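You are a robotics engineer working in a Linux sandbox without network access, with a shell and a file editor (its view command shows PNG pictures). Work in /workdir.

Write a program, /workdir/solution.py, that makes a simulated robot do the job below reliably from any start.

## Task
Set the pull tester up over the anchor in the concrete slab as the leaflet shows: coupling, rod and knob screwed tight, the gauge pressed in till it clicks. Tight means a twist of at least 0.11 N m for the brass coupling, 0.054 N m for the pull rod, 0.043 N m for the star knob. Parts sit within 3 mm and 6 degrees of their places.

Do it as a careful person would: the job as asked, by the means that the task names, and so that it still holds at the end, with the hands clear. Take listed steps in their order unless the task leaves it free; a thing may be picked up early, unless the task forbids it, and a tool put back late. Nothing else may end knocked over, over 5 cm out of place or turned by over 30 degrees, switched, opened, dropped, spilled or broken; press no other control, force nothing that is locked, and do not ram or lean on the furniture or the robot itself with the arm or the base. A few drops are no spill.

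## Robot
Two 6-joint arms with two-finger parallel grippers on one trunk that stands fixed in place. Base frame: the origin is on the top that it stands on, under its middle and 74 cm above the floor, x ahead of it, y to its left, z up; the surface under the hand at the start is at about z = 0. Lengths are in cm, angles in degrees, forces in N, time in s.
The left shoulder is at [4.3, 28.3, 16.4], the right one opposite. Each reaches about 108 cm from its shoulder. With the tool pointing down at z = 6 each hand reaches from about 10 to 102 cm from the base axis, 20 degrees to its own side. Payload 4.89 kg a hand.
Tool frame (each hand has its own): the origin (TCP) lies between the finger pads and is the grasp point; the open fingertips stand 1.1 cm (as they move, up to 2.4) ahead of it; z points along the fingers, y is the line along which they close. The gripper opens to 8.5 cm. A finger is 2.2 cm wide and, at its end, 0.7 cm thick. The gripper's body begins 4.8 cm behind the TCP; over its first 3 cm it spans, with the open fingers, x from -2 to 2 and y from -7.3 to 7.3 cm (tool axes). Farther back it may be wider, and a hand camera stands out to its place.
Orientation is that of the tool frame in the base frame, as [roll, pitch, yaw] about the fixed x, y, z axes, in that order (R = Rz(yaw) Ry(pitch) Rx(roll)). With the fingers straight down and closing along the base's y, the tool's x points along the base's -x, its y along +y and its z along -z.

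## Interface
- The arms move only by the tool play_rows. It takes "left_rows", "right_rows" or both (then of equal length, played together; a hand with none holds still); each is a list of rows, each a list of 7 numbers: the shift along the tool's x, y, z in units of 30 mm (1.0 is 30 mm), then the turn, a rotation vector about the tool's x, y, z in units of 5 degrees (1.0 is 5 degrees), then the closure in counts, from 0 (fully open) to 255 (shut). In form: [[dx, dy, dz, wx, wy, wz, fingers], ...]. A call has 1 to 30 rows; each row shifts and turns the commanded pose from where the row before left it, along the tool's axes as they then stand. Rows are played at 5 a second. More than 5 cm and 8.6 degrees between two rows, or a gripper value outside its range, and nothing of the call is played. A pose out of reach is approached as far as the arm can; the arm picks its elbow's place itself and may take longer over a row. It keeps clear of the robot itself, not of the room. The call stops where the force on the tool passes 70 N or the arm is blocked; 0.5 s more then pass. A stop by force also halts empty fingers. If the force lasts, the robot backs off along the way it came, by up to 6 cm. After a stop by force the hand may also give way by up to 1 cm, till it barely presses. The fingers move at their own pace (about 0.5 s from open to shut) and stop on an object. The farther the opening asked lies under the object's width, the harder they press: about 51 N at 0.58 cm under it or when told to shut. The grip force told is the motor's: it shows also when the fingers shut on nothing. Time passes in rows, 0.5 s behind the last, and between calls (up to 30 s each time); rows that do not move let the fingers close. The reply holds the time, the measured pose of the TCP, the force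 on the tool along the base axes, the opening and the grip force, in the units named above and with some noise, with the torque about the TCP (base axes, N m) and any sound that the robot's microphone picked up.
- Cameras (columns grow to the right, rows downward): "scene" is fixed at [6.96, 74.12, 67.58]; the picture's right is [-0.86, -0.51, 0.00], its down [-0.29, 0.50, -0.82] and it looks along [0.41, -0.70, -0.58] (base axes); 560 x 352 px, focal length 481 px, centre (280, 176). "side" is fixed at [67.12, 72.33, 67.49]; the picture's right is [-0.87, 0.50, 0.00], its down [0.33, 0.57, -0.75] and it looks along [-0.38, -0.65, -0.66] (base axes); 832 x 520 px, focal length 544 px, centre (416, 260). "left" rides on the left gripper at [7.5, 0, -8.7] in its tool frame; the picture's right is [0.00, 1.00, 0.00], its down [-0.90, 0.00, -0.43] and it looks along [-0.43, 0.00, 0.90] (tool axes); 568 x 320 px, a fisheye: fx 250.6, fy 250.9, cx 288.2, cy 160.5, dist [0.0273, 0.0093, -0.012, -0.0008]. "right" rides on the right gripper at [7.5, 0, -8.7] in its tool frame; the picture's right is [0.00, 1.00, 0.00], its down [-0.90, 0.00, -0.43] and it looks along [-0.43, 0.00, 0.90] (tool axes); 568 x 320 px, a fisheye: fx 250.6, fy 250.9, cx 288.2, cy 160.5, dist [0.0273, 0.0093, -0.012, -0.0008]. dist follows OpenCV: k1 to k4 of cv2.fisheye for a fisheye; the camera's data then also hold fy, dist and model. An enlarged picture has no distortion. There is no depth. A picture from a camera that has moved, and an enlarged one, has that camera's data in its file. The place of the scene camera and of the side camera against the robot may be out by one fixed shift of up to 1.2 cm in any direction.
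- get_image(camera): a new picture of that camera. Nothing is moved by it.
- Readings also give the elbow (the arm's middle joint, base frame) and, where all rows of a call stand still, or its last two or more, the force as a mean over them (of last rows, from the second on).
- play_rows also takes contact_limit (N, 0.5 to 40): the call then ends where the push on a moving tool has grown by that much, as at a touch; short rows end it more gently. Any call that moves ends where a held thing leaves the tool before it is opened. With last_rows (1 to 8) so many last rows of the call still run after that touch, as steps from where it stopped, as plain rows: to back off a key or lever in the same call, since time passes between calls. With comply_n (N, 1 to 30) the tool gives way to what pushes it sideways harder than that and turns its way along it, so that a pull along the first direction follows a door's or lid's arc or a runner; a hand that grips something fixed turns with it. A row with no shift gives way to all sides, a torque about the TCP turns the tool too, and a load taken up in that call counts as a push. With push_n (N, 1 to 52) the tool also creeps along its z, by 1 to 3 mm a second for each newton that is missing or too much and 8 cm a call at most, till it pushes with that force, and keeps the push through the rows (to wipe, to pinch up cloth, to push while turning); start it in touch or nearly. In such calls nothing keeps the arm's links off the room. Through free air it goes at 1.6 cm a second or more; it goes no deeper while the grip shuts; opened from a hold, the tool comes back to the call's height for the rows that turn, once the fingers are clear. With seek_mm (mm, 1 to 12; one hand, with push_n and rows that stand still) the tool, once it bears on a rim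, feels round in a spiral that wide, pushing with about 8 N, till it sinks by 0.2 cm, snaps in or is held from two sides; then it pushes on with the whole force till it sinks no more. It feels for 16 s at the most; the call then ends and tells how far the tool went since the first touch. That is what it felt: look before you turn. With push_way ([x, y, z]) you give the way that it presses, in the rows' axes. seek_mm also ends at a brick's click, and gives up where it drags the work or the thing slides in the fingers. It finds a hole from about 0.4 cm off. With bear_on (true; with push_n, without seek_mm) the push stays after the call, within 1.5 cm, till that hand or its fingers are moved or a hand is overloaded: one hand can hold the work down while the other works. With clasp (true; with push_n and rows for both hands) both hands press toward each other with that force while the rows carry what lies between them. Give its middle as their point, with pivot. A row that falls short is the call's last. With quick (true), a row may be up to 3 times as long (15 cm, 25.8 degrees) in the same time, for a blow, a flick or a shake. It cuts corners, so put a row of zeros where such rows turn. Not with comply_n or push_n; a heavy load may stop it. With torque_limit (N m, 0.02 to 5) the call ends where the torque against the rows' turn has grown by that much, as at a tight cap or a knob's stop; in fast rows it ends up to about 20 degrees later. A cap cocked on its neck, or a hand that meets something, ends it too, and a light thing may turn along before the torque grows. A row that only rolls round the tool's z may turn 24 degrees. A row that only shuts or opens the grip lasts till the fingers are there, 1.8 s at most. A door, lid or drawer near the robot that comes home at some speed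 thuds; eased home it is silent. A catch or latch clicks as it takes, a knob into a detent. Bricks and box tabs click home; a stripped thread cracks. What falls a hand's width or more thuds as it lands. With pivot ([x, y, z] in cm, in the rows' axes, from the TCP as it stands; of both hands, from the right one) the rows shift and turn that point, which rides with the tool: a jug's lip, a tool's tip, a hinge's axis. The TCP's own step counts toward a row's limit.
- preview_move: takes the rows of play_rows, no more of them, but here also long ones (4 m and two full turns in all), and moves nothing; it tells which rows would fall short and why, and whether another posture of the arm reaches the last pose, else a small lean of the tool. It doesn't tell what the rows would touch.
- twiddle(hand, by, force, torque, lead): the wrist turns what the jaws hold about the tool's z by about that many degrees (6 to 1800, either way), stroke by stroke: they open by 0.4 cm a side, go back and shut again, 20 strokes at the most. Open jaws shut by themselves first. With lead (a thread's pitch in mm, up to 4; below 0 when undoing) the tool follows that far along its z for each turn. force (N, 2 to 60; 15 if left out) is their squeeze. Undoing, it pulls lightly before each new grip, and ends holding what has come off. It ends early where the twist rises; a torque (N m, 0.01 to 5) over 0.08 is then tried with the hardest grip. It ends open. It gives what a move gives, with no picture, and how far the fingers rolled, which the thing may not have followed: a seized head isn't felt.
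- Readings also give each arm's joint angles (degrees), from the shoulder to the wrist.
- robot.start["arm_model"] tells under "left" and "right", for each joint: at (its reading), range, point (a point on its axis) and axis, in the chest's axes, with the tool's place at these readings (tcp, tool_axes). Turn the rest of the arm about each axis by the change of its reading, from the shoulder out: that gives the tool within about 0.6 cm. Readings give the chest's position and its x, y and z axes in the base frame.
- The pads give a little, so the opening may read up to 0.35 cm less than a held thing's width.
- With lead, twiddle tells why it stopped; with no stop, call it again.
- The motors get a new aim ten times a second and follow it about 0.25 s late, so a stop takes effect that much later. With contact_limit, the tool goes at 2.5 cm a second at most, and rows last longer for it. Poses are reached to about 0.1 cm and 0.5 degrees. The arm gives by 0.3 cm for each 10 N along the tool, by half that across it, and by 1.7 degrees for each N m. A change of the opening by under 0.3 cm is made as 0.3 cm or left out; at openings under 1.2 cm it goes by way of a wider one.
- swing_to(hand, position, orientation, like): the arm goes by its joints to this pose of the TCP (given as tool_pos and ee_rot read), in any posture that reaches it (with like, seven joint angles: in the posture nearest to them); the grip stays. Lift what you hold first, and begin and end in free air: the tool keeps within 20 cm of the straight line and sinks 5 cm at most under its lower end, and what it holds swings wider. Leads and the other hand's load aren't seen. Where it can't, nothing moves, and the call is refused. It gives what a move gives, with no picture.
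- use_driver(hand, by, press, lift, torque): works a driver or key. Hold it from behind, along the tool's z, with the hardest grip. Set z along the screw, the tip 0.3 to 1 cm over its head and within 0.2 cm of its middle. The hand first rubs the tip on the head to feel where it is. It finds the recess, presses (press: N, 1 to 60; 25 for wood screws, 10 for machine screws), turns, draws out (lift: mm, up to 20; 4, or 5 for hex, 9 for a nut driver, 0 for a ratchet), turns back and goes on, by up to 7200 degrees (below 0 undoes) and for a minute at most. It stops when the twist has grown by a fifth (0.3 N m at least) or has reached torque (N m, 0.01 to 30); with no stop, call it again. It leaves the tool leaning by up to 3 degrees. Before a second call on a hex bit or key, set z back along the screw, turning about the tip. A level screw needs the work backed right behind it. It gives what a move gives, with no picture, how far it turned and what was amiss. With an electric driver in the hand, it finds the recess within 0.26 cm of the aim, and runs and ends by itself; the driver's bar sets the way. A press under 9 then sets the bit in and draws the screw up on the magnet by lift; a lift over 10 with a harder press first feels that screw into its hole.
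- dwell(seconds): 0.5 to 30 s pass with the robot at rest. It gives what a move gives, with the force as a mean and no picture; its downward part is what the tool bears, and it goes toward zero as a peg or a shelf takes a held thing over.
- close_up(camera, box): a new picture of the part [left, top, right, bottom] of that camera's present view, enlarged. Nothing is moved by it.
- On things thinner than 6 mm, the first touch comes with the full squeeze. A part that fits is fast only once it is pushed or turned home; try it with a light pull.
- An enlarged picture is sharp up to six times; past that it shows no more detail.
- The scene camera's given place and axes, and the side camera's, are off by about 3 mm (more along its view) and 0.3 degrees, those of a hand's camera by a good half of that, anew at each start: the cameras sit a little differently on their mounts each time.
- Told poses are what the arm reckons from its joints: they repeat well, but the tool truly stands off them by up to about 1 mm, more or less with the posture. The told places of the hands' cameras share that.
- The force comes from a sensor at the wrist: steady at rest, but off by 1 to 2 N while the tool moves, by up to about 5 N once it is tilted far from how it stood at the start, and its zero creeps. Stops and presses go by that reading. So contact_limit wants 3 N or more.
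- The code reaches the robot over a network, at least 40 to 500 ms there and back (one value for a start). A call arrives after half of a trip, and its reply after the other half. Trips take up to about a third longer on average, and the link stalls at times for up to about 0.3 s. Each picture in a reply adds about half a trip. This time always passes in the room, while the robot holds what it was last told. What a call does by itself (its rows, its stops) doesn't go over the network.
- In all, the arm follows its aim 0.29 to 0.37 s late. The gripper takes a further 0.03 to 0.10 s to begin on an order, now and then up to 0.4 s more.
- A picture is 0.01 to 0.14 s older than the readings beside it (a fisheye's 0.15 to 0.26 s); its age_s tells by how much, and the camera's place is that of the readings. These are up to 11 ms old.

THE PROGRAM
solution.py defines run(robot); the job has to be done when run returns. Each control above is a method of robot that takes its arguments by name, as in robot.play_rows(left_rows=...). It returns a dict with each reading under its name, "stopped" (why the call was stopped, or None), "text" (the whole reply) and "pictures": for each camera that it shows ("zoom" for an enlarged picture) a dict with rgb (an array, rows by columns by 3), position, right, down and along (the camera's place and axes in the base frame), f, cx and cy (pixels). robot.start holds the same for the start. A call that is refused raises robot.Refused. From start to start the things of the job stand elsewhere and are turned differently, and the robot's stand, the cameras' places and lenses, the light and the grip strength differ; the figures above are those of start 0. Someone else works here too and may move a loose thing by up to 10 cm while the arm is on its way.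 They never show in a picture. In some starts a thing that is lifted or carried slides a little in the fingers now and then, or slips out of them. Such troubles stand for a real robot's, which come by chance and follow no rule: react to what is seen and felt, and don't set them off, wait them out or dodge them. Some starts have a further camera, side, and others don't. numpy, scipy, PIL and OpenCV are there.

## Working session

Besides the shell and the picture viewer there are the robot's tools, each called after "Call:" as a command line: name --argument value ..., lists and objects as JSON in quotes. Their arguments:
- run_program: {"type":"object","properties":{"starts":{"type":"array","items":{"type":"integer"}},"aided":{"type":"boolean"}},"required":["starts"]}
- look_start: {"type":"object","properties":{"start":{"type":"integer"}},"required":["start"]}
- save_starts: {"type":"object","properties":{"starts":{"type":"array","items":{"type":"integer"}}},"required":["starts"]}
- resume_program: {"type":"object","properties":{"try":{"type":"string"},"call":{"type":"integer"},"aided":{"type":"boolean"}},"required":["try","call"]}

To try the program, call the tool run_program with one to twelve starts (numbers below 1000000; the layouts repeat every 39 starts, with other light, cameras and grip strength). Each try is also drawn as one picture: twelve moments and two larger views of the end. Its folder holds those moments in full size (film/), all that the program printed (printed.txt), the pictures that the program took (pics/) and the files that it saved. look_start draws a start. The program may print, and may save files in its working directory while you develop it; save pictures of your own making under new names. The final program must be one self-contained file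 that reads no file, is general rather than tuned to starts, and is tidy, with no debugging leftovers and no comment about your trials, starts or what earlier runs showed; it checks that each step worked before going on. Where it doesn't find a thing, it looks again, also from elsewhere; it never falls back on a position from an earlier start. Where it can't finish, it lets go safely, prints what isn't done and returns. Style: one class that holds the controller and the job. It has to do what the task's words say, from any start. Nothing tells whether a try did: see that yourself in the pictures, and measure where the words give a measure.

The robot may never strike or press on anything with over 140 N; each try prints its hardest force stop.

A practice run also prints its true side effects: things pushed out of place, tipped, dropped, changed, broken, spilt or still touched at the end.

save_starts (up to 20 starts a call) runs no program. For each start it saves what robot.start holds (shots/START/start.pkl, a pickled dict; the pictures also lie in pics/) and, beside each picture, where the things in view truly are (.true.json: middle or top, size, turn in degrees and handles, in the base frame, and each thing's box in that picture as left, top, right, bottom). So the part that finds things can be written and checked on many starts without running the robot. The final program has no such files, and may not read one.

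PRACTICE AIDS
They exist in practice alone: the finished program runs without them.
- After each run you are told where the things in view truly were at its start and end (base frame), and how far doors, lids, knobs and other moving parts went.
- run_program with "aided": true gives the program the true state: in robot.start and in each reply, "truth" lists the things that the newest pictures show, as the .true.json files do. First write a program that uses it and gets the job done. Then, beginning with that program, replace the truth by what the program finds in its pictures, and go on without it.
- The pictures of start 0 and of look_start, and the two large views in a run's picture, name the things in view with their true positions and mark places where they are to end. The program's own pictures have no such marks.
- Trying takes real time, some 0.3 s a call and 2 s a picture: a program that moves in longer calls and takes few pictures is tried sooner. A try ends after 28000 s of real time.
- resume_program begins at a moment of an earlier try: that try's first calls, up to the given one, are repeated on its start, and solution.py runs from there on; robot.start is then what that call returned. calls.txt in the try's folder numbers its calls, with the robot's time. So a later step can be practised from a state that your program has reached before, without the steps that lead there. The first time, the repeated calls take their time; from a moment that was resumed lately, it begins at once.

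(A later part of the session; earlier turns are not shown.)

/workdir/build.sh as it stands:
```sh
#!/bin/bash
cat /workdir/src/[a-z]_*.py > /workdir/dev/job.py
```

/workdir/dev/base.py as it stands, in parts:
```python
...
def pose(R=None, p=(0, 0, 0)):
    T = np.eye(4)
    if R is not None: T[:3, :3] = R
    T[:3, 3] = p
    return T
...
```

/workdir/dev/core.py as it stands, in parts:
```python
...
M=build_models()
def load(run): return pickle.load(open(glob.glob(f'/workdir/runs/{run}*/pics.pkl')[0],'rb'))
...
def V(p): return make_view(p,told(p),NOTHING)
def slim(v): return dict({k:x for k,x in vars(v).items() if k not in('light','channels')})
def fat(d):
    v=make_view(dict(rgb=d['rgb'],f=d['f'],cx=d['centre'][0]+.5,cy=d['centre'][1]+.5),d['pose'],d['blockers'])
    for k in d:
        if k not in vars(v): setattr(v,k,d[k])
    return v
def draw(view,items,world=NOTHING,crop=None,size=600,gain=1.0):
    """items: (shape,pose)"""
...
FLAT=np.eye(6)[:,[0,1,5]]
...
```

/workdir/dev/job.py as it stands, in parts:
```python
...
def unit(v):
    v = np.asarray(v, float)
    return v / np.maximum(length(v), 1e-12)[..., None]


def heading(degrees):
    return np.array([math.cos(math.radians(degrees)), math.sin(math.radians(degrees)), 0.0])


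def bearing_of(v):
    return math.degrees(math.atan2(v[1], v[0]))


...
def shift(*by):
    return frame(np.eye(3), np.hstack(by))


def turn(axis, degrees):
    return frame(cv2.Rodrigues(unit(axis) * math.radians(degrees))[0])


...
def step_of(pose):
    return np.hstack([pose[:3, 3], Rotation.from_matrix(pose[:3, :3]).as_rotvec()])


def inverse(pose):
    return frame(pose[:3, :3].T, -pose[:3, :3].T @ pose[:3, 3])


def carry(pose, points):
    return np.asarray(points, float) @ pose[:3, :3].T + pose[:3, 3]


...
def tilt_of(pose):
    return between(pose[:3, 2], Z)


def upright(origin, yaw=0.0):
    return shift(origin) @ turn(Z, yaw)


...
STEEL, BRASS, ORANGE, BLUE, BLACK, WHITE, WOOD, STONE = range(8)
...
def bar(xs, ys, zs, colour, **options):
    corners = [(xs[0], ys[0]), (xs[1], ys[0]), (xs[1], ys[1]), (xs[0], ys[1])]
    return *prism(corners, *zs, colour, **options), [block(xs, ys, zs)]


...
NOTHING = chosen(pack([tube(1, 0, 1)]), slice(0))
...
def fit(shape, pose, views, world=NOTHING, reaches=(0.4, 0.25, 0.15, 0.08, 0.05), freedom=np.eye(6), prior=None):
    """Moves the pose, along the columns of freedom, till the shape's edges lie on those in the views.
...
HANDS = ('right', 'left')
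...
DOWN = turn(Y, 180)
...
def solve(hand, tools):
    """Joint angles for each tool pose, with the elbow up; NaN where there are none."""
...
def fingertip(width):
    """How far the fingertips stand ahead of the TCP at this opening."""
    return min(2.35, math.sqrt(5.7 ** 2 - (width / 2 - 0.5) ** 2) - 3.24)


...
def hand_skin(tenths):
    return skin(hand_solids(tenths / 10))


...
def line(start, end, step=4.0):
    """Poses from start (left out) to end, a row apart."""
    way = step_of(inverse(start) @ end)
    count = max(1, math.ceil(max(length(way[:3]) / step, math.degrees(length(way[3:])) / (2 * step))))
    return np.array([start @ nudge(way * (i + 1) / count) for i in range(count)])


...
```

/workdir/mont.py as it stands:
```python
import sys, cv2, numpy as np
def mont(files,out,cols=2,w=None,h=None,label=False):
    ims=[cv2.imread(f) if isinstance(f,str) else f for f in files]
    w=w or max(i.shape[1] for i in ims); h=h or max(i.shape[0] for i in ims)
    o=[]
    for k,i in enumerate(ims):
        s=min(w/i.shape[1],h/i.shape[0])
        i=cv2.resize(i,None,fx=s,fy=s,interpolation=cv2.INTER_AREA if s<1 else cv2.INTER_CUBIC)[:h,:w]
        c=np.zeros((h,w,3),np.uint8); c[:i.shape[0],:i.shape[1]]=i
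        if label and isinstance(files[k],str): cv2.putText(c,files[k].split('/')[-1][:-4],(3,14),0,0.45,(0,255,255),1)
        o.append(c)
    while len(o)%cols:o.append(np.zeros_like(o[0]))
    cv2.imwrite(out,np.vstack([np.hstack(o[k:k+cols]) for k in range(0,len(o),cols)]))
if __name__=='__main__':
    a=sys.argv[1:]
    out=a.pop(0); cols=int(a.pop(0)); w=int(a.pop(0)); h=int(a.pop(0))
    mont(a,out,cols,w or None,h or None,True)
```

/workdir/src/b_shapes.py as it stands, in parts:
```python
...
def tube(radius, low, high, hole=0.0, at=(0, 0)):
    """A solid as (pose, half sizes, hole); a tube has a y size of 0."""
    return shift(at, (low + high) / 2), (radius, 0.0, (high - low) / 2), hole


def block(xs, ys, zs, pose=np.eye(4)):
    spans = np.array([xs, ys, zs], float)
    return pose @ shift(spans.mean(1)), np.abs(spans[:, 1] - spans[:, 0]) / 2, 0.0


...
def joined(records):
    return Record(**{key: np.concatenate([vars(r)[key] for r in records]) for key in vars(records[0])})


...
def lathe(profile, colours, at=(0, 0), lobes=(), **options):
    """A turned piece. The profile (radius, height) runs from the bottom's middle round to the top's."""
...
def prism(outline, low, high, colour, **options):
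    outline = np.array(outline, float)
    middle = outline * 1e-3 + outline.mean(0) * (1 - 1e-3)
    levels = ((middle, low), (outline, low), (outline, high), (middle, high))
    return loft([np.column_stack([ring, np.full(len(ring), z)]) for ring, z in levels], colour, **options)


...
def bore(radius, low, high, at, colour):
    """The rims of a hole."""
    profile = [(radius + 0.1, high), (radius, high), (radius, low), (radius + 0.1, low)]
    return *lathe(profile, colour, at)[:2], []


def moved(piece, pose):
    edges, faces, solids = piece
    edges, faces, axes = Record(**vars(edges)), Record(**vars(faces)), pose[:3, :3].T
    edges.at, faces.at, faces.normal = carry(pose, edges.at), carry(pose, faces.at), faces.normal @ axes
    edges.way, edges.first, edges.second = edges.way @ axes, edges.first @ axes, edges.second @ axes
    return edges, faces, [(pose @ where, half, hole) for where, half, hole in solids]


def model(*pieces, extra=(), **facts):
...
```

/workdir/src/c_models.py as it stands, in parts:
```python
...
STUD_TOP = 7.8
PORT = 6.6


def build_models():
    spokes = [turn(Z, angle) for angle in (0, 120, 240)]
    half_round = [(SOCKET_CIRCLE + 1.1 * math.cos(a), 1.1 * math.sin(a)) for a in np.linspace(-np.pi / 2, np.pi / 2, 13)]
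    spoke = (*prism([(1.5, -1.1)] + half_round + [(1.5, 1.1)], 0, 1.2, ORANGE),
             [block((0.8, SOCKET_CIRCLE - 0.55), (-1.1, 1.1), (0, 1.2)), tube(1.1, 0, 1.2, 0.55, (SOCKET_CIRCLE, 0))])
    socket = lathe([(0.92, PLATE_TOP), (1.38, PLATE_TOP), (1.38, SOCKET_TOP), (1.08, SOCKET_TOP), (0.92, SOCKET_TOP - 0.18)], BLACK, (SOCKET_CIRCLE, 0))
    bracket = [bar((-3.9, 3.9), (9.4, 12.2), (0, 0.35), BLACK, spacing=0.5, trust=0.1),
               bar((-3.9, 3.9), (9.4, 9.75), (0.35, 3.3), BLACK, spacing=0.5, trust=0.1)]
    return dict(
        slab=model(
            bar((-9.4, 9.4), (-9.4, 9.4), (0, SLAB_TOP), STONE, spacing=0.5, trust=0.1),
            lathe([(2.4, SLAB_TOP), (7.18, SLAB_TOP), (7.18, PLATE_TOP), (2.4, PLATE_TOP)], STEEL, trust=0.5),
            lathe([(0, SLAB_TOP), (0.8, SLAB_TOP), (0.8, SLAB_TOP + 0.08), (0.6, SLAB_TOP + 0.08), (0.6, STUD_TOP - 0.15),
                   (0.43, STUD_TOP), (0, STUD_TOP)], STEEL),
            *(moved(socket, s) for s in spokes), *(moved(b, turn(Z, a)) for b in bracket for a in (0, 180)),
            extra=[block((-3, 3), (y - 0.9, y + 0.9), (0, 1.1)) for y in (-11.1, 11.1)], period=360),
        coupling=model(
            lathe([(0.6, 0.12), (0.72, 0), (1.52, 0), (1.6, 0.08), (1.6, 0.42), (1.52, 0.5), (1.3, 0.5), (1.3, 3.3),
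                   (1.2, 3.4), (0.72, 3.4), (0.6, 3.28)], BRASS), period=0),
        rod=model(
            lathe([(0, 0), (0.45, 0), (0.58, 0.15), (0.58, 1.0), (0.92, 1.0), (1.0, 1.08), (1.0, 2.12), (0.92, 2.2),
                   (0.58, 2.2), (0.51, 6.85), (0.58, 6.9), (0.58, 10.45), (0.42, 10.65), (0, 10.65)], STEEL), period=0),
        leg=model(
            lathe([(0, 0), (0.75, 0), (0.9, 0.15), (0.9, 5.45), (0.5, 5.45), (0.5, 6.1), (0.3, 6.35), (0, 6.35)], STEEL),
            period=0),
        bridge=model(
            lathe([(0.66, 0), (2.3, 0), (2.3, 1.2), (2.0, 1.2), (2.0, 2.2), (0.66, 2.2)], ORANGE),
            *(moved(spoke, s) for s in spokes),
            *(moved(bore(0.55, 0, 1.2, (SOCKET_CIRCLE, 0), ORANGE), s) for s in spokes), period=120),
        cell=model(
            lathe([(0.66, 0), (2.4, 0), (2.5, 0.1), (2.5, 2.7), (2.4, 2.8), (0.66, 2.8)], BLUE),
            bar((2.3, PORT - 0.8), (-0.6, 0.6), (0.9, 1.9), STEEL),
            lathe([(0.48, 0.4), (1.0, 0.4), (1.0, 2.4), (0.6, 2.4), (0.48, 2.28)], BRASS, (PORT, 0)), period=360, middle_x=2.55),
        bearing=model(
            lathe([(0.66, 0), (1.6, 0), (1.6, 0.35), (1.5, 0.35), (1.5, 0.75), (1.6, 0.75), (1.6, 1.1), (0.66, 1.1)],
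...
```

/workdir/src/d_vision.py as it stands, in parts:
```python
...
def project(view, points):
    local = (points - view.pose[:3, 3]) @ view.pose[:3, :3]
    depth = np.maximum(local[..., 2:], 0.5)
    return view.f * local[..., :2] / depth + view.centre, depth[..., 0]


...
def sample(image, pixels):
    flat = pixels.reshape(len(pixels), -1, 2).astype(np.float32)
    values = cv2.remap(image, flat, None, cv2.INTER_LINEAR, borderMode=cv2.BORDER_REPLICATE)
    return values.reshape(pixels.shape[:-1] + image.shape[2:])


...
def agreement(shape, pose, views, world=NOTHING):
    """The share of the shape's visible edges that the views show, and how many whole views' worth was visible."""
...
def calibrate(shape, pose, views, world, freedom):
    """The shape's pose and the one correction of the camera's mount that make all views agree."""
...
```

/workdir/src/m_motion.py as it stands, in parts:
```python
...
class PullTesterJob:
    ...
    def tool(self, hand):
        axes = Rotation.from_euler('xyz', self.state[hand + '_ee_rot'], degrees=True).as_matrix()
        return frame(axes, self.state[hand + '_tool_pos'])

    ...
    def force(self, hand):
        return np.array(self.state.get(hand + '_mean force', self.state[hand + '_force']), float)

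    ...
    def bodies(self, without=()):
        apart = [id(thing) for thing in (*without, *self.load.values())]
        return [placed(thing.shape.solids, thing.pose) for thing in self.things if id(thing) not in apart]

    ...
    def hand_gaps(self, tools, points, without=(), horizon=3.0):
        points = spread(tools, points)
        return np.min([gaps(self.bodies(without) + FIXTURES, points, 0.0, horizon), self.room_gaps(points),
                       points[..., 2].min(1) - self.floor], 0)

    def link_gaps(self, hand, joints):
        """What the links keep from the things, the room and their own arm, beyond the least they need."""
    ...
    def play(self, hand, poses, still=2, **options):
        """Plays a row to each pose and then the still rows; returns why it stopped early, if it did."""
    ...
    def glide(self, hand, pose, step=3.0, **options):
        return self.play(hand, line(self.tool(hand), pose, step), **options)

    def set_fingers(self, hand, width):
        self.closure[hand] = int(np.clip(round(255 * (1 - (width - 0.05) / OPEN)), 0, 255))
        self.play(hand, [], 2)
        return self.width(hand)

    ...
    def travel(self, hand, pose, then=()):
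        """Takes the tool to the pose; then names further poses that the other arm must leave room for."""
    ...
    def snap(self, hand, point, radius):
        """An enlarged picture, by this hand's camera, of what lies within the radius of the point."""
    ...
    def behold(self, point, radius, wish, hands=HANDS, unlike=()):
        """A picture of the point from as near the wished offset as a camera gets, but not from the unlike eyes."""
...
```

View /workdir/v/a.png

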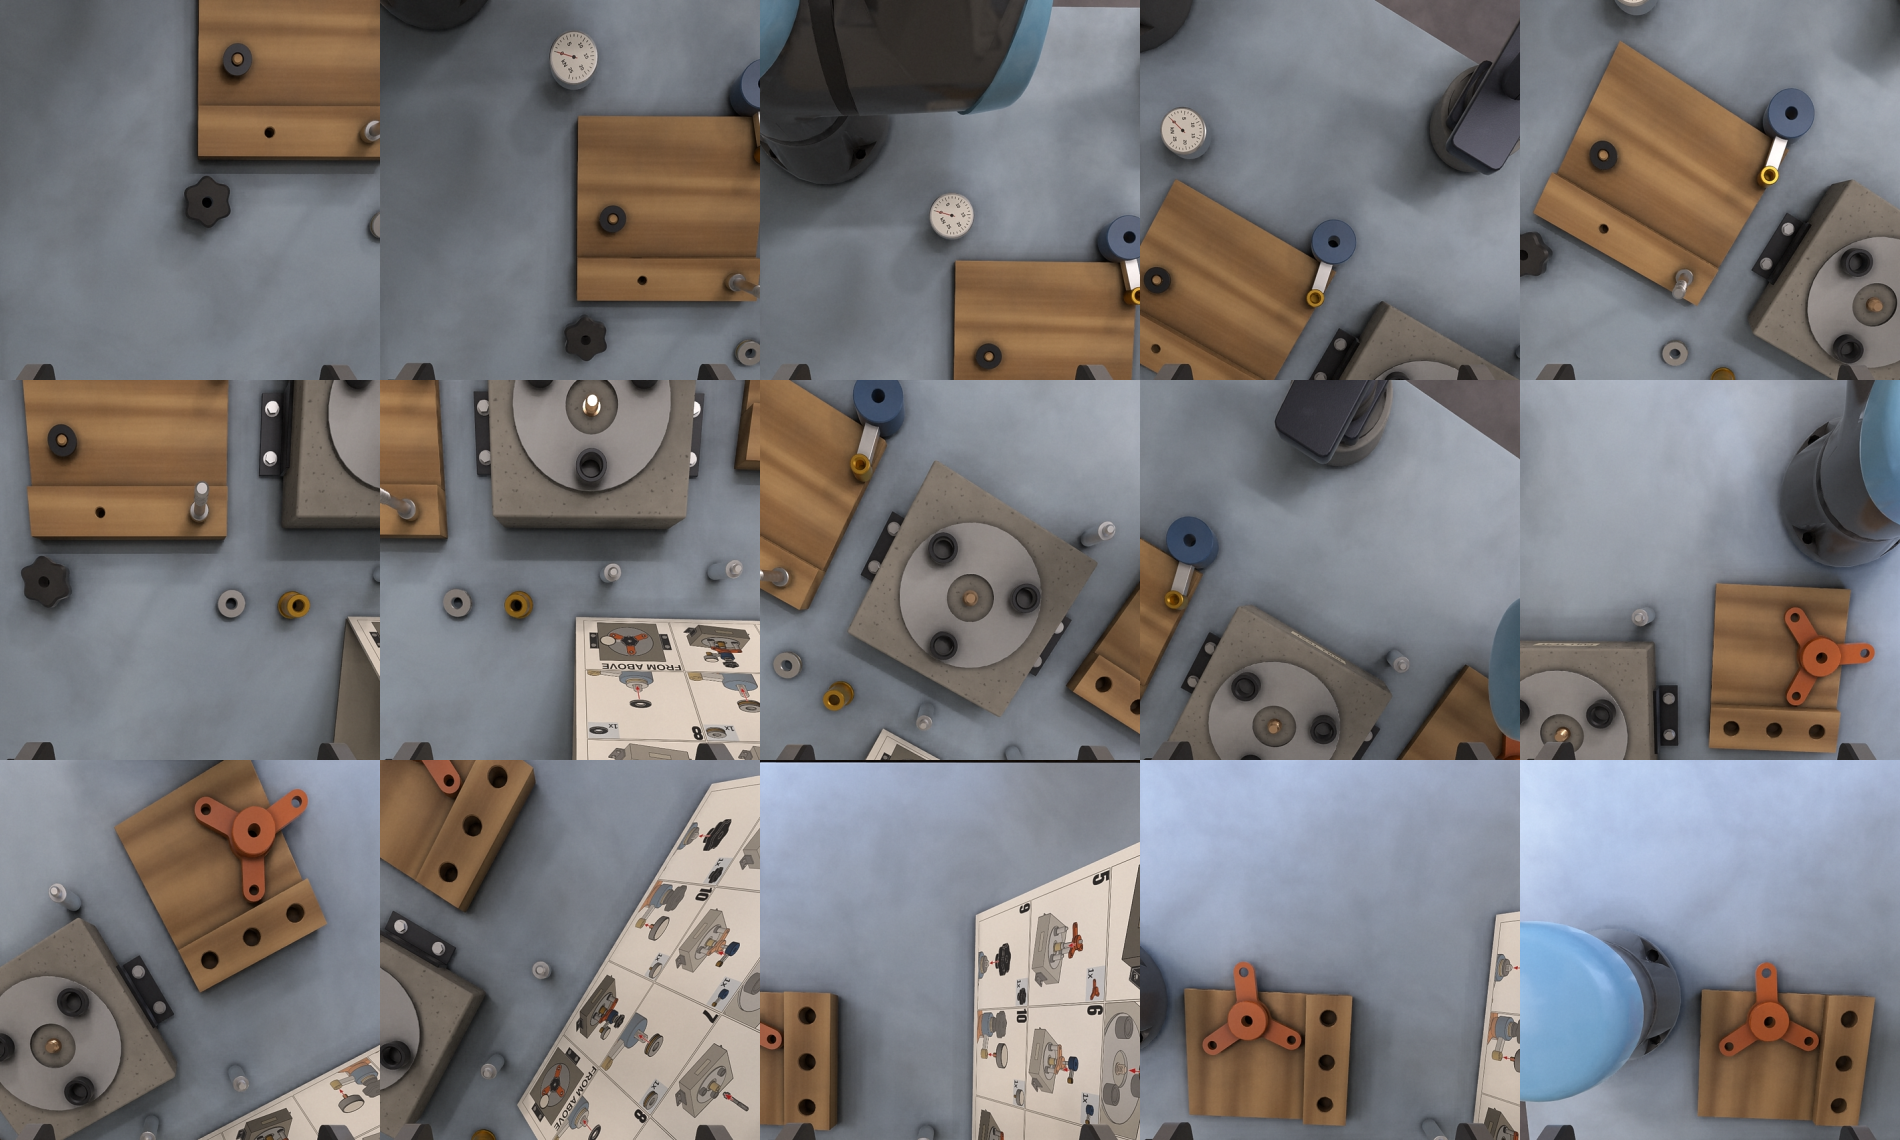

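```bash
cd /workdir/dev; cat >> core.py <<'E'
def plane(v,T,ur,vr,s,step=1,gain=1.0):
    U,W=np.meshgrid(np.arange(ur[0],ur[1],1/s),np.arange(vr[0],vr[1],1/s))
    im=sample(v.rgb,project(v,carry(T,np.stack([U,W,0*U],-1)))[0])[:,:,::-1]
    im=np.ascontiguousarray((255*(im/255.)**gain).astype(np.uint8)); ov=im.copy()
    for a in np.arange(np.ceil(ur[0]/step)*step,ur[1],step):
        x=int(round((a-ur[0])*s)); cv2.line(ov,(x,0),(x,9999),(0,255,0),1); cv2.putText(im,f'{a:g}',(x+2,10),0,0.35,(0,255,255))
    for a in np.arange(np.ceil(vr[0]/step)*step,vr[1],step):
        y=int(round((a-vr[0])*s)); cv2.line(ov,(0,y),(9999,y),(0,255,0),1); cv2.putText(im,f'{a:g}',(0,y-2),0,0.35,(0,255,255))
    return cv2.addWeighted(im,0.75,ov,0.25,0)
def survey(n):
    D=pickle.load(open(sorted(glob.glob(f'/workdir/runs/*_start{n}/survey.pkl'))[-1],'rb')); return [fat(v) for v in D['views']],D
E
cat > t1.py <<'E'
from core import *
W,D=survey(3)
T0=fit(M['slab'],upright((32.5,9.5,0)),W,reaches=(1.5,1,.6,.4,.2,.1),freedom=FLAT); print(T0[:3,3],bearing_of(T0[:3,0]),agreement(M['slab'],T0,W))
T,mnt=calibrate(M['slab'],T0,W,NOTHING,FLAT); print(T[:3,3],bearing_of(T[:3,0]),step_of(mnt),agreement(M['slab'],T,W))
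G=upright((32.5,-16,0)); H=upright((25.6,34.8,0),-2)
ims=[plane(W[4],G@shift(0,0,1.4),(-12,12),(-12,12),26),plane(W[4],G@shift(0,0,2.8),(-12,12),(-12,12),26),plane(W[5],G@shift(0,0,2.8),(-12,12),(-12,12),26),
 plane(W[10],H@shift(0,0,1.4),(-12,12),(-12,12),26),plane(W[10],H@shift(0,0,3),(-12,12),(-12,12),26),plane(W[14],H@shift(0,0,3),(-12,12),(-12,12),26)]
mont(ims,'/workdir/v/a.png',3)
E
python3 t1.py
```

```text
[32.365 10.384  0.   ] 0.6402256651692307 (np.float64(0.47924345250573486), np.float64(4.984338442159176))
[32.013 10.457  0.   ] 0.03738005794474602 [ 0.043 -0.184 -0.253  0.003  0.002 -0.004] (np.float64(0.740146865677847), np.float64(5.0232417965188745))
```

View /workdir/v/a.png

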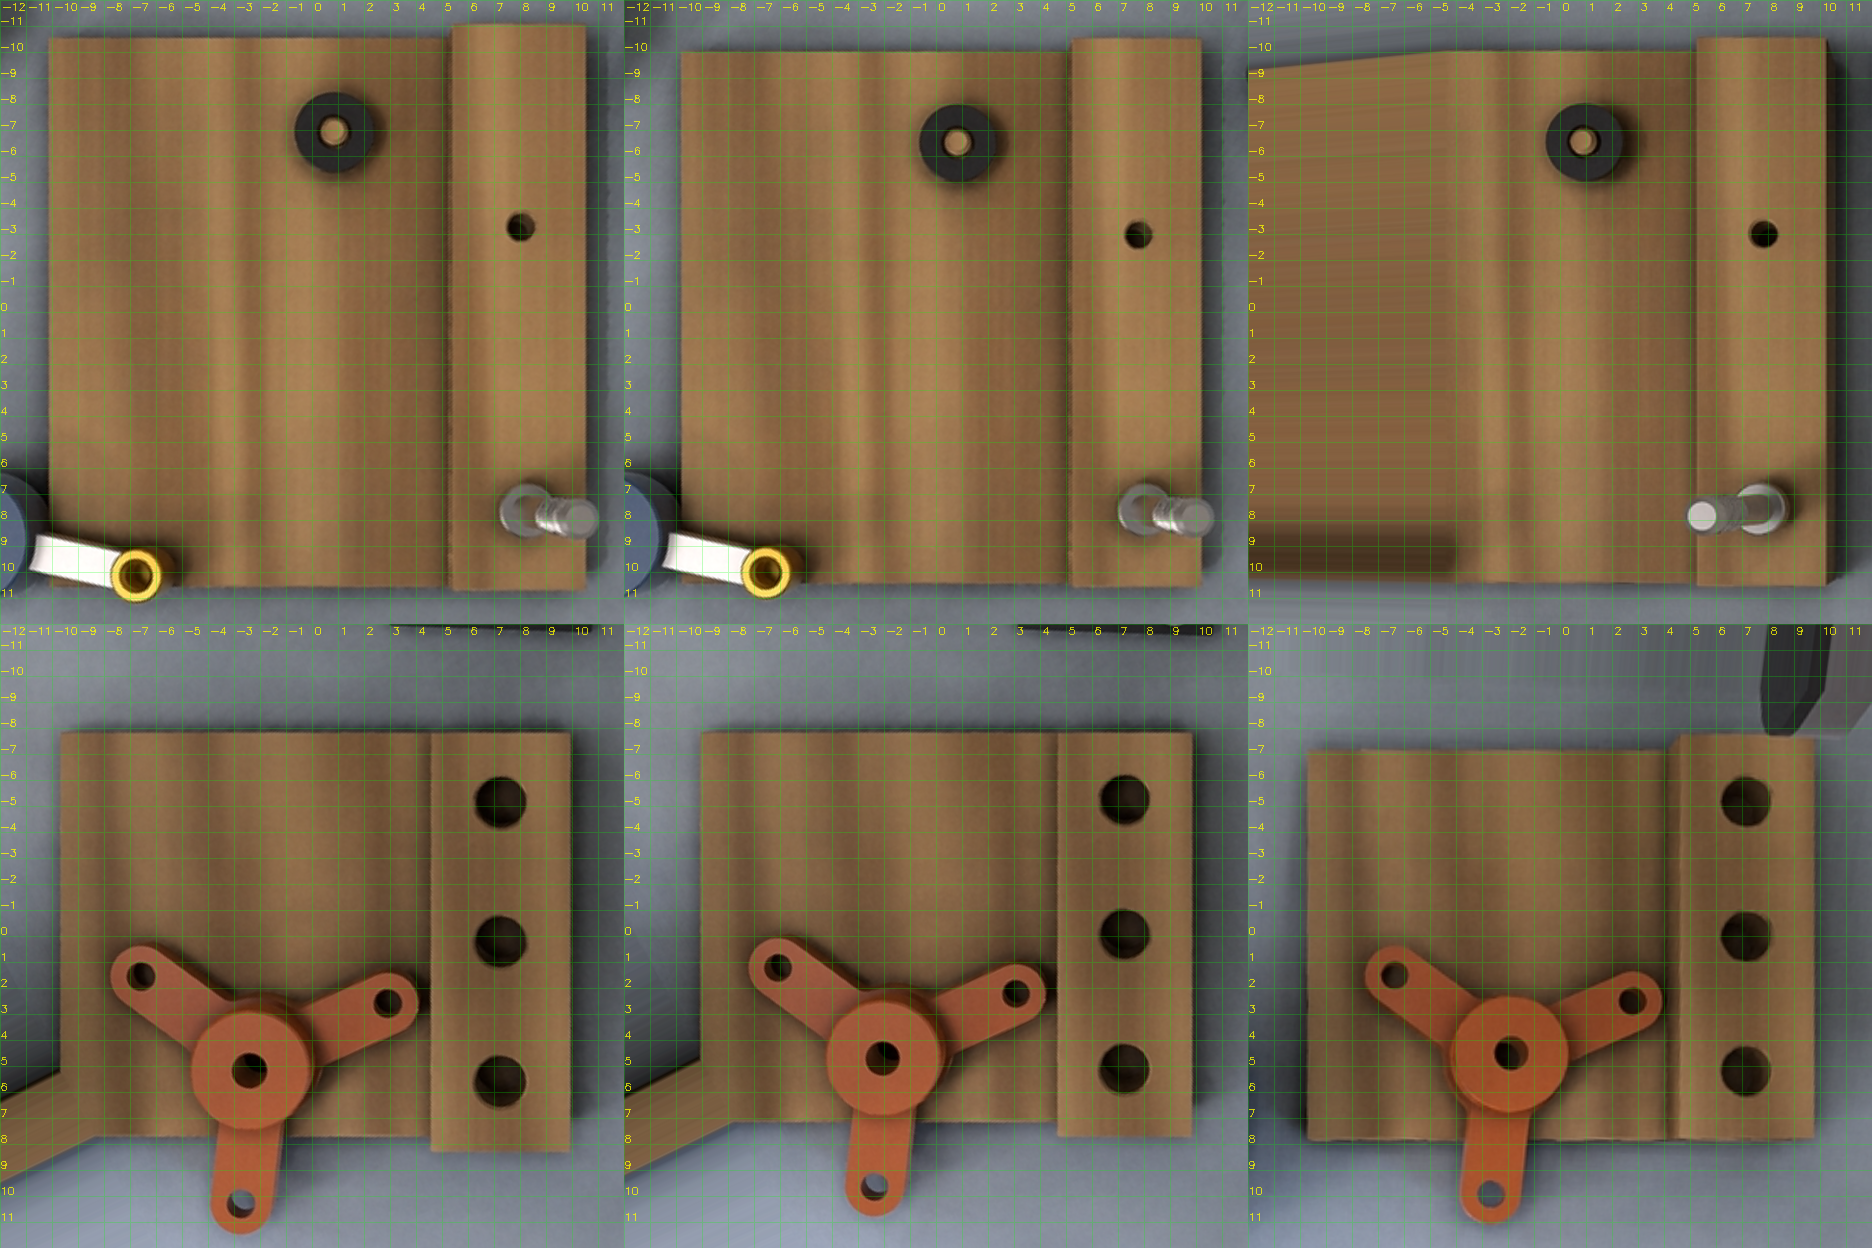

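```bash
cd /workdir; python3 - <<'E'
p='/workdir/src/c_models.py'; s=open(p).read()
s=s.replace('''        coupling=model(''','''        rod_holder=model(
            *holder(10.2, 10.6, 5.2, 2.8), bore(0.53, 1.4, 2.8, (7.8, -3.0), WOOD), bore(0.65, 1.4, 2.8, (7.8, 7.6), WOOD),
            extra=[tube(1.0, 1.3, 2.3, 0, PEG), tube(0.55, 2.2, 3.3, 0, PEG)], period=360),
        leg_holder=model(*holder(9.8, 7.8, 4.6, 3.0), *(bore(0.97, 1.4, 3.0, (7.2, y), WOOD) for y in (-5.2, 0, 5.2)),
                         period=360),
        leaflet=model(
            moved(bar((0, 0.3), (-21, 21), (0, 30.3), WHITE, spacing=1.0), shift(-9.65, 0, 0.15) @ turn(Y, 29)),
            extra=[block((0.3, 4), (-21, 21), (2, 28), shift(-9.65, 0, 0.15) @ turn(Y, 29)),
                   block((-3, 9.7), (-21, 21), (0, 10)), block((2, 9.7), (-21, 21), (10, 20))], period=360),
        coupling=model(''')
s=s.replace('''def build_models():''','''def holder(deep, wide, rail, top):
    section = [(-deep, 0), (deep, 0), (deep, top), (rail, top), (rail, FLOOR_TOP), (-deep, FLOOR_TOP)]
    solids = [block((-deep, deep), (-wide, wide), (0, FLOOR_TOP)), block((rail, deep), (-wide, wide), (0, top))]
    return *moved((*prism(section, -wide, wide, WOOD, spacing=0.5), []), turn(X, 90))[:2], solids


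def build_models():''')
s=s.replace("*holder(","holder(")
s=s.replace("PORT = 6.6\n","PORT = 6.6\nFLOOR_TOP = 1.4\nPEG = (0.8, -6.6)\n")
s=s.replace("lathe([(0.66, 0), (2.3, 0), (2.3, 1.2), (2.0, 1.2), (2.0, 2.2), (0.66, 2.2)], ORANGE)","lathe([(0.66, 0), (2.25, 0), (2.25, 2.1), (2.15, 2.2), (0.66, 2.2)], ORANGE)")
open(p,'w').write(s)
E
./build.sh; cd dev; cat > t1.py <<'E'
from core import *
W,D=survey(3)
T,mnt=calibrate(M['slab'],upright((32.2,10.4,0)),W,NOTHING,FLAT)
G=upright((32.5,-16,0)); H=upright((25.6,34.8,0),-2); L=upright((61.3,30.3,0),-1)
s=pickle.load(open('/workdir/shots/3/start.pkl','rb'))
items=[(M['slab'],T),(M['rod_holder'],G),(M['leg_holder'],H),(M['leaflet'],L)]
ims=[draw(W[i],items,size=600) for i in (4,6,11,12)]+[draw(V(s['pictures']['side']),items,crop=((58,30,10),30))]
s=pickle.load(open('/workdir/shots/0/start.pkl','rb'))
ims+=[draw(V(s['pictures']['side']),[(M['leaflet'],upright((61.4,27.5,0),-2))],crop=((58,30,10),27))]
mont(ims,'/workdir/v/a.png',3)
E
python3 t1.py
```

```text
(no output)
```

View /workdir/v/a.png

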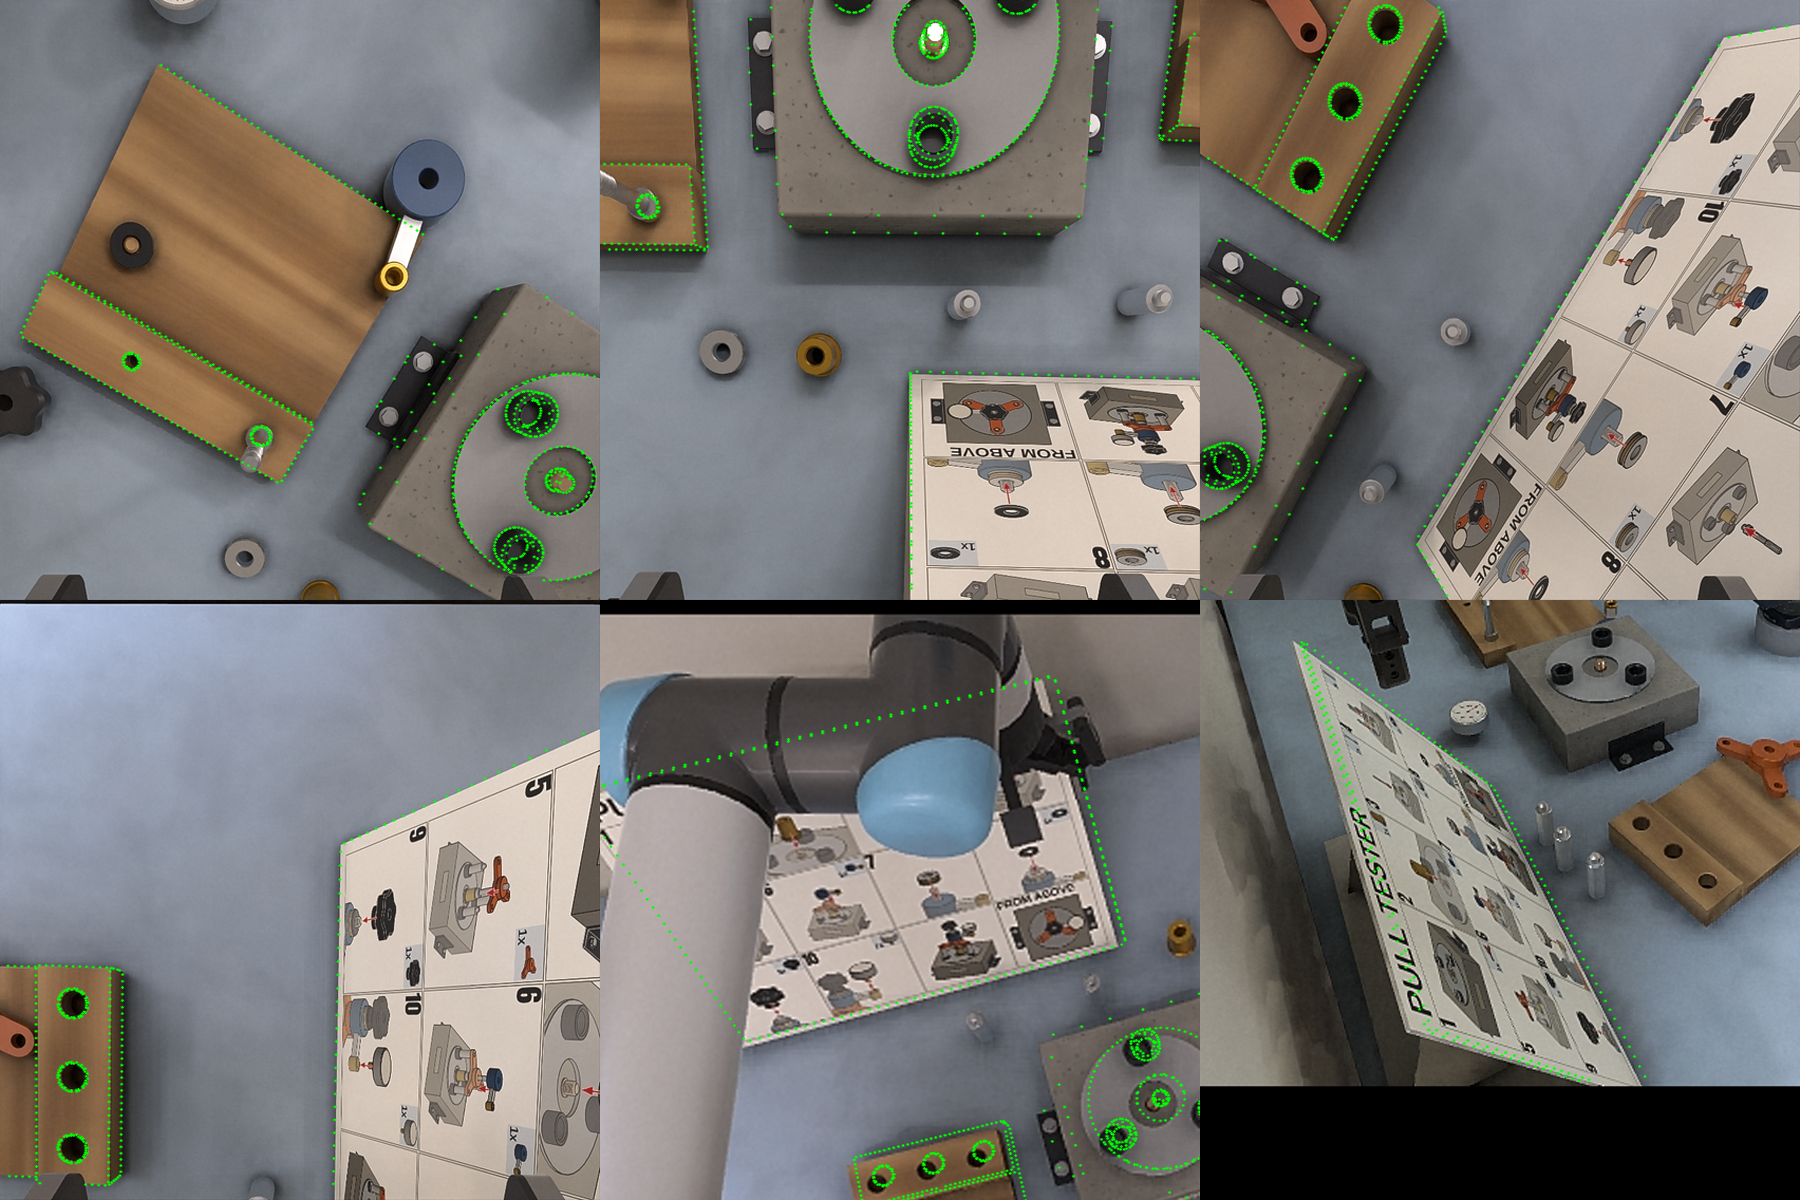

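```bash
cd /workdir; cat > src/c_models.py <<'E'


SOCKET_CIRCLE = 5.4
SLAB_TOP = 6.5
PLATE_TOP = 6.9
SOCKET_TOP = 8.45
STUD_TOP = 7.8
PORT = 6.6
FLOOR_TOP = 1.4
PEG = (0.8, -6.6)
ROD_HOLE = (7.8, 7.6)


def holder(deep, wide, rail, top, holes):
    return [bar((-deep, deep - 0.01), (0.01 - wide, wide - 0.01), (0, FLOOR_TOP), WOOD, spacing=0.5),
            bar((rail, deep), (-wide, wide), (0, top), WOOD, spacing=0.5),
            *(bore(radius, FLOOR_TOP, top, at, WOOD) for radius, at in holes)]


def build_models():
    """Each thing's shape. hold is where the fingers take it: its width, and from which height to which."""
    spokes = [turn(Z, angle) for angle in (0, 120, 240)]
    half_round = [(SOCKET_CIRCLE + 1.1 * math.cos(a), 1.1 * math.sin(a)) for a in np.linspace(-np.pi / 2, np.pi / 2, 13)]
    spoke = (*prism([(1.5, -1.1)] + half_round + [(1.5, 1.1)], 0, 1.2, ORANGE),
             [block((0.8, SOCKET_CIRCLE - 0.55), (-1.1, 1.1), (0, 1.2)), tube(1.1, 0, 1.2, 0.55, (SOCKET_CIRCLE, 0))])
    socket = lathe([(0.92, PLATE_TOP), (1.38, PLATE_TOP), (1.38, SOCKET_TOP), (1.08, SOCKET_TOP), (0.92, SOCKET_TOP - 0.18)],
                   BLACK, (SOCKET_CIRCLE, 0))
    bracket = [bar((-3.9, 3.9), (9.4, 12.2), (0, 0.35), BLACK, spacing=0.5, trust=0.1),
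               bar((-3.9, 3.9), (9.4, 9.75), (0.35, 3.3), BLACK, spacing=0.5, trust=0.1)]
    board = shift(-9.65, 0, 0.15) @ turn(Y, 30)
    return dict(
        slab=model(
            bar((-9.4, 9.4), (-9.4, 9.4), (0, SLAB_TOP), STONE, spacing=0.5, trust=0.1),
            lathe([(2.4, SLAB_TOP), (7.18, SLAB_TOP), (7.18, PLATE_TOP), (2.4, PLATE_TOP)], STEEL, trust=0.5),
            lathe([(0, SLAB_TOP), (0.8, SLAB_TOP), (0.8, SLAB_TOP + 0.08), (0.6, SLAB_TOP + 0.08), (0.6, STUD_TOP - 0.15),
                   (0.43, STUD_TOP), (0, STUD_TOP)], STEEL),
            *(moved(socket, s) for s in spokes), *(moved(b, turn(Z, a)) for b in bracket for a in (0, 180)),
            extra=[tube(0.75, 0, 1.1, 0, (x, y)) for x in (-2.2, 2.2) for y in (-11.1, 11.1)], period=360),
        rod_holder=model(*holder(10.2, 10.6, 5.2, 2.8, [(0.53, (7.8, -3.0)), (0.65, ROD_HOLE)]),
                         extra=[tube(1.0, 1.3, 2.3, 0, PEG), tube(0.55, 2.2, 3.3, 0, PEG)], period=360),
        leg_holder=model(*holder(9.8, 7.8, 4.6, 3.0, [(0.97, (7.2, y)) for y in (-5.2, 0, 5.2)]), period=360),
        leaflet=model(moved(bar((0, 0.3), (-21, 21), (0, 30.5), WHITE, spacing=1.0), board),
                      extra=[block((0.3, 4), (-21, 21), (2, 28), board), block((-3, 9.7), (-21, 21), (0, 10)),
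                             block((2.5, 9.7), (-21, 21), (10, 20))], period=360),
        coupling=model(
            lathe([(0.6, 0.12), (0.72, 0), (1.52, 0), (1.6, 0.08), (1.6, 0.42), (1.52, 0.5), (1.3, 0.5), (1.3, 3.3),
                   (1.2, 3.4), (0.72, 3.4), (0.6, 3.28)], BRASS), period=0, hold=(2.6, 1.2, 3.3)),
        rod=model(
            lathe([(0, 0), (0.45, 0), (0.58, 0.15), (0.58, 1.0), (0.92, 1.0), (1.0, 1.08), (1.0, 2.12), (0.92, 2.2),
                   (0.58, 2.2), (0.51, 6.85), (0.58, 6.9), (0.58, 10.45), (0.42, 10.65), (0, 10.65)], STEEL),
            period=0, hold=(1.16, 7.3, 10.4)),
        leg=model(
            lathe([(0, 0), (0.75, 0), (0.9, 0.15), (0.9, 5.45), (0.5, 5.45), (0.5, 6.1), (0.3, 6.35), (0, 6.35)], STEEL),
            period=0, hold=(1.8, 2.6, 5.4)),
        bridge=model(
            lathe([(0.66, 0), (2.25, 0), (2.25, 2.1), (2.15, 2.2), (0.66, 2.2)], ORANGE),
            *(moved(spoke, s) for s in spokes),
            *(moved(bore(0.55, 0, 1.2, (SOCKET_CIRCLE, 0), ORANGE), s) for s in spokes), period=120, hold=(4.5, 1.38, 2.1)),
        cell=model(
            lathe([(0.66, 0), (2.4, 0), (2.5, 0.1), (2.5, 2.7), (2.4, 2.8), (0.66, 2.8)], BLUE),
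            bar((2.3, PORT - 0.8), (-0.6, 0.6), (0.9, 1.9), STEEL),
            lathe([(0.48, 0.4), (1.0, 0.4), (1.0, 2.4), (0.6, 2.4), (0.48, 2.28)], BRASS, (PORT, 0)),
            period=360, middle_x=2.55, hold=(5.0, 0.6, 2.7)),
        bearing=model(
            lathe([(0.66, 0), (1.6, 0), (1.6, 0.35), (1.5, 0.35), (1.5, 0.75), (1.6, 0.75), (1.6, 1.1), (0.66, 1.1)],
                  [STEEL, STEEL, STEEL, BRASS, STEEL, STEEL, STEEL, STEEL]), period=0, hold=(3.2, 0.17, 1.1)),
        washer=model(lathe([(0.66, 0), (1.5, 0), (1.5, 0.3), (0.66, 0.3)], BLACK), period=0, hold=(3.0, -0.2, 0.3)),
        knob=model(
            lathe([(0.6, 0), (1.3, 0), (1.3, 1.2), (2.35, 1.4), (2.55, 1.6), (2.55, 2.85), (2.3, 3.1), (0.6, 3.1)], BLACK,
                  lobes=(0, 0, 0, 0.23, 0.25, 0.25, 0.225, 0)),
            extra=[tube(0.55, 1.55, 2.9, 0, 2.22 * heading(a)[:2]) for a in range(0, 360, 60)], period=60,
            hold=(5.05, 1.2, 2.85)),
        gauge=model(
            lathe([(0, 0), (0.32, 0), (0.45, 0.15), (0.45, 1.2), (0.75, 1.2), (0.75, 2.0), (2.3, 2.0), (2.47, 2.2),
                   (2.47, 3.85), (2.35, 4.0), (2.2, 4.0), (0, 4.0)], [BRASS] * 5 + [STEEL] * 5 + [WHITE]),
            period=0, hold=(4.9, 1.9, 3.85)))
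E
./build.sh
cat > dev/x1.py <<'E'
from core import *
def short(J,h='right'):
    s=J.state; return f"t{s['time']:.0f} p{np.round(s[h+'_tool_pos'],2).tolist()} F{np.round(J.force(h),1).tolist()} M{np.round(s[h+'_torque'],3).tolist()} w{s[h+'_width']} g{s[h+'_grip_force']} stop={str(s['stopped'])[:60]}"
def tail(J):
    keys=('left_','right_','chest','time:')
    return ' | '.join(l for l in J.state['text'].split('\n') if l and not l.startswith(keys) and 'joints allow' not in l)
def thing(J,kind,pose):
    t=Record(kind=kind,shape=J.shapes[kind],pose=pose); J.things.append(t); return t
def scene3(J):
    thing(J,'slab',upright((32.013,10.457,0),0.04)); thing(J,'rod_holder',upright((32.5,-16,0))); thing(J,'leg_holder',upright((25.6,34.8,0),-2)); thing(J,'leaflet',upright((61.3,30.3,0),-1))
    D={}
    for k,p,y in (('coupling',(50.1,2.7,0),0),('rod',(40.3,-8.4,1.8),0),('leg',(19.3,19.2,0),0),('leg',(46.1,25.7,0),0),('leg',(46.5,13.1,0),0),
      ('bridge',(23.45,39.7,1.4),-26),('cell',(19.8,-7.3,0.2),12),('bearing',(49.9,-4.5,0),0),('washer',(33.3,-22.6,2.3),0),('knob',(47.5,-25.5,0),64),('gauge',(17.5,-27.1,0),0)):
        D.setdefault(k,[]).append(thing(J,k,upright(p,y)))
    return D
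def refine(J,t,views,**kw):
    t.pose=fit(t.shape,t.pose,views,joined(J.bodies([t])),**kw); return agreement(t.shape,t.pose,views,joined(J.bodies([t])))
def crude_pick(J,t,h,pics,goal=None):
    w,lo,hi=t.shape.hold; c=carry(t.pose,t.shape.middle)
    views=[]
    for a in (150,270):
        v=J.behold(c,t.shape.radius+2,23*unit(Z+0.55*heading(a)),(h,),[v.pose[:3,3] for v in views]); views.append(v); v.tag=t.kind; pics.append(slim(v))
    print(t.kind,'agree',np.round(refine(J,t,views),2),t.pose[:3,3],round(tilt_of(t.pose),1))
    if tilt_of(t.pose)<3: t.pose=upright(t.pose[:3,3],bearing_of(t.pose[:3,0]))
    ang=np.arange(0,360,60) if t.kind=='knob' else np.arange(0,360,15)
    if t.kind=='knob': ang=ang+0
    G=np.array([turn(Z,a)@shift(0,0,lo+fingertip(w))@DOWN for a in ang]); T=t.pose@G
    sc=np.minimum(J.hand_gaps(T,hand_skin(round(10*(w+1.2))),[t]),1.0)
    if t.kind=='cell': sc=sc-np.where(np.abs(np.sin(np.radians(ang)))>0.6,5,0)
    q=solve(h,T); ok=~np.isnan(q).any(1); sc[~ok]=-9; sc[ok]=np.minimum(sc[ok],J.link_gaps(h,q[ok]))-np.abs(q[ok,5])/2000
    if goal is not None: sc[np.isnan(solve(h,goal@G)).any(1)]=-9
    i=np.argmax(sc); print(' grasp',ang[i],sc[i].round(2))
    J.travel(h,shift(0,0,8)@T[i]); J.set_fingers(h,w+1.2); J.glide(h,T[i],still=3); J.set_fingers(h,0); print(' ',short(J,h))
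    t.grip=inverse(J.tool(h))@t.pose; J.load[h]=t
    J.glide(h,shift(0,0,10)@J.tool(h))
    v=J.snap(h,carry(J.tool(h)@t.grip,t.shape.middle),t.shape.radius+1); v.tag='hand '+t.kind; pics.append(slim(v))
    P=fit(t.shape,J.tool(h)@t.grip,[v],freedom=np.hstack([np.vstack([J.tool(h)[:3,:1],np.zeros((3,1))])]+([np.vstack([np.zeros((3,1)),J.tool(h)[:3,2:3]])] if t.shape.period else [])))
    g=inverse(J.tool(h))@P; print('  inhand',t.grip[:3,3],g[:3,3],np.round(agreement(t.shape,P,[v]),2)); t.grip=g
def hover(J,t,h,goal,above,free=True):
    T=np.array([goal@turn(Z,a)@inverse(t.grip) for a in (range(0,360,15) if free is True else free)])
    q=solve(h,T); ok=~np.isnan(q).any(1); sc=np.minimum(J.hand_gaps(T,hand_skin(round(10*(t.shape.hold[0]+1.2)))),1.0); sc[~ok]=-9; sc[ok]-=np.abs(q[ok,5])/2000
    i=np.argmax(sc); print(' place',i,sc[i].round(2))
    J.travel(h,shift(0,0,above+4)@T[i]); J.glide(h,shift(0,0,above)@T[i],still=3); J.glide(h,shift(0,0,above)@T[i],still=2)
    return T[i]
def release(J,t,h,up=8):
    t.pose=J.tool(h)@t.grip; J.load[h]=None; J.set_fingers(h,t.shape.hold[0]+1.2); J.glide(h,shift(0,0,up)@J.tool(h))
E
cat > solution.py <<'E'
import sys; sys.path.insert(0,'/workdir/dev')
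from x1 import *
def run(robot):
    J=PullTesterJob(robot); pics=[]
    try: go(J,robot,pics)
    finally: pickle.dump(pics,open('pics.pkl','wb'))
def go(J,robot,pics):
    h='right'
    for k in HANDS:
        T=J.tool(k); J.glide(k,shift(0,0,max(0,36-T[2,3]))@T,4,still=1)
    D=scene3(J); slab=J.things[0]
    views=[J.behold(slab.pose[:3,3]+7*Z,9,24*unit(Z+0.5*heading(a)),(h,)) for a in (180,270,0,90)]
    slab.pose,m=calibrate(slab.shape,slab.pose,views,NOTHING,FLAT); J.mount[h]=m; print('slab',slab.pose[:3,3],step_of(m))
    S=slab.pose
    t=D['coupling'][0]; crude_pick(J,t,h,pics)
    T=hover(J,t,h,S@shift(0,0,6.58),2.0); print(short(J))
    v=J.snap(h,S[:3,3]+8*Z,5); v.tag='hover'; pics.append(slim(v))
    J.glide(h,T,0.25,contact_limit=5); print('down',short(J),'above seat',J.tool(h)[2,3]-T[2,3],tail(J))
    J.play(h,[],3); print(short(J))
    for k in range(2):
        J.state=robot.twiddle(hand=h,by=1800,force=20,torque=0.18,lead=1.75); print('tw',short(J),'above seat',J.tool(h)[2,3]-T[2,3],tail(J))
        v=J.snap(h,S[:3,3]+8*Z,5); v.tag='tw'; pics.append(slim(v))
E
```

```text
(no output)
```

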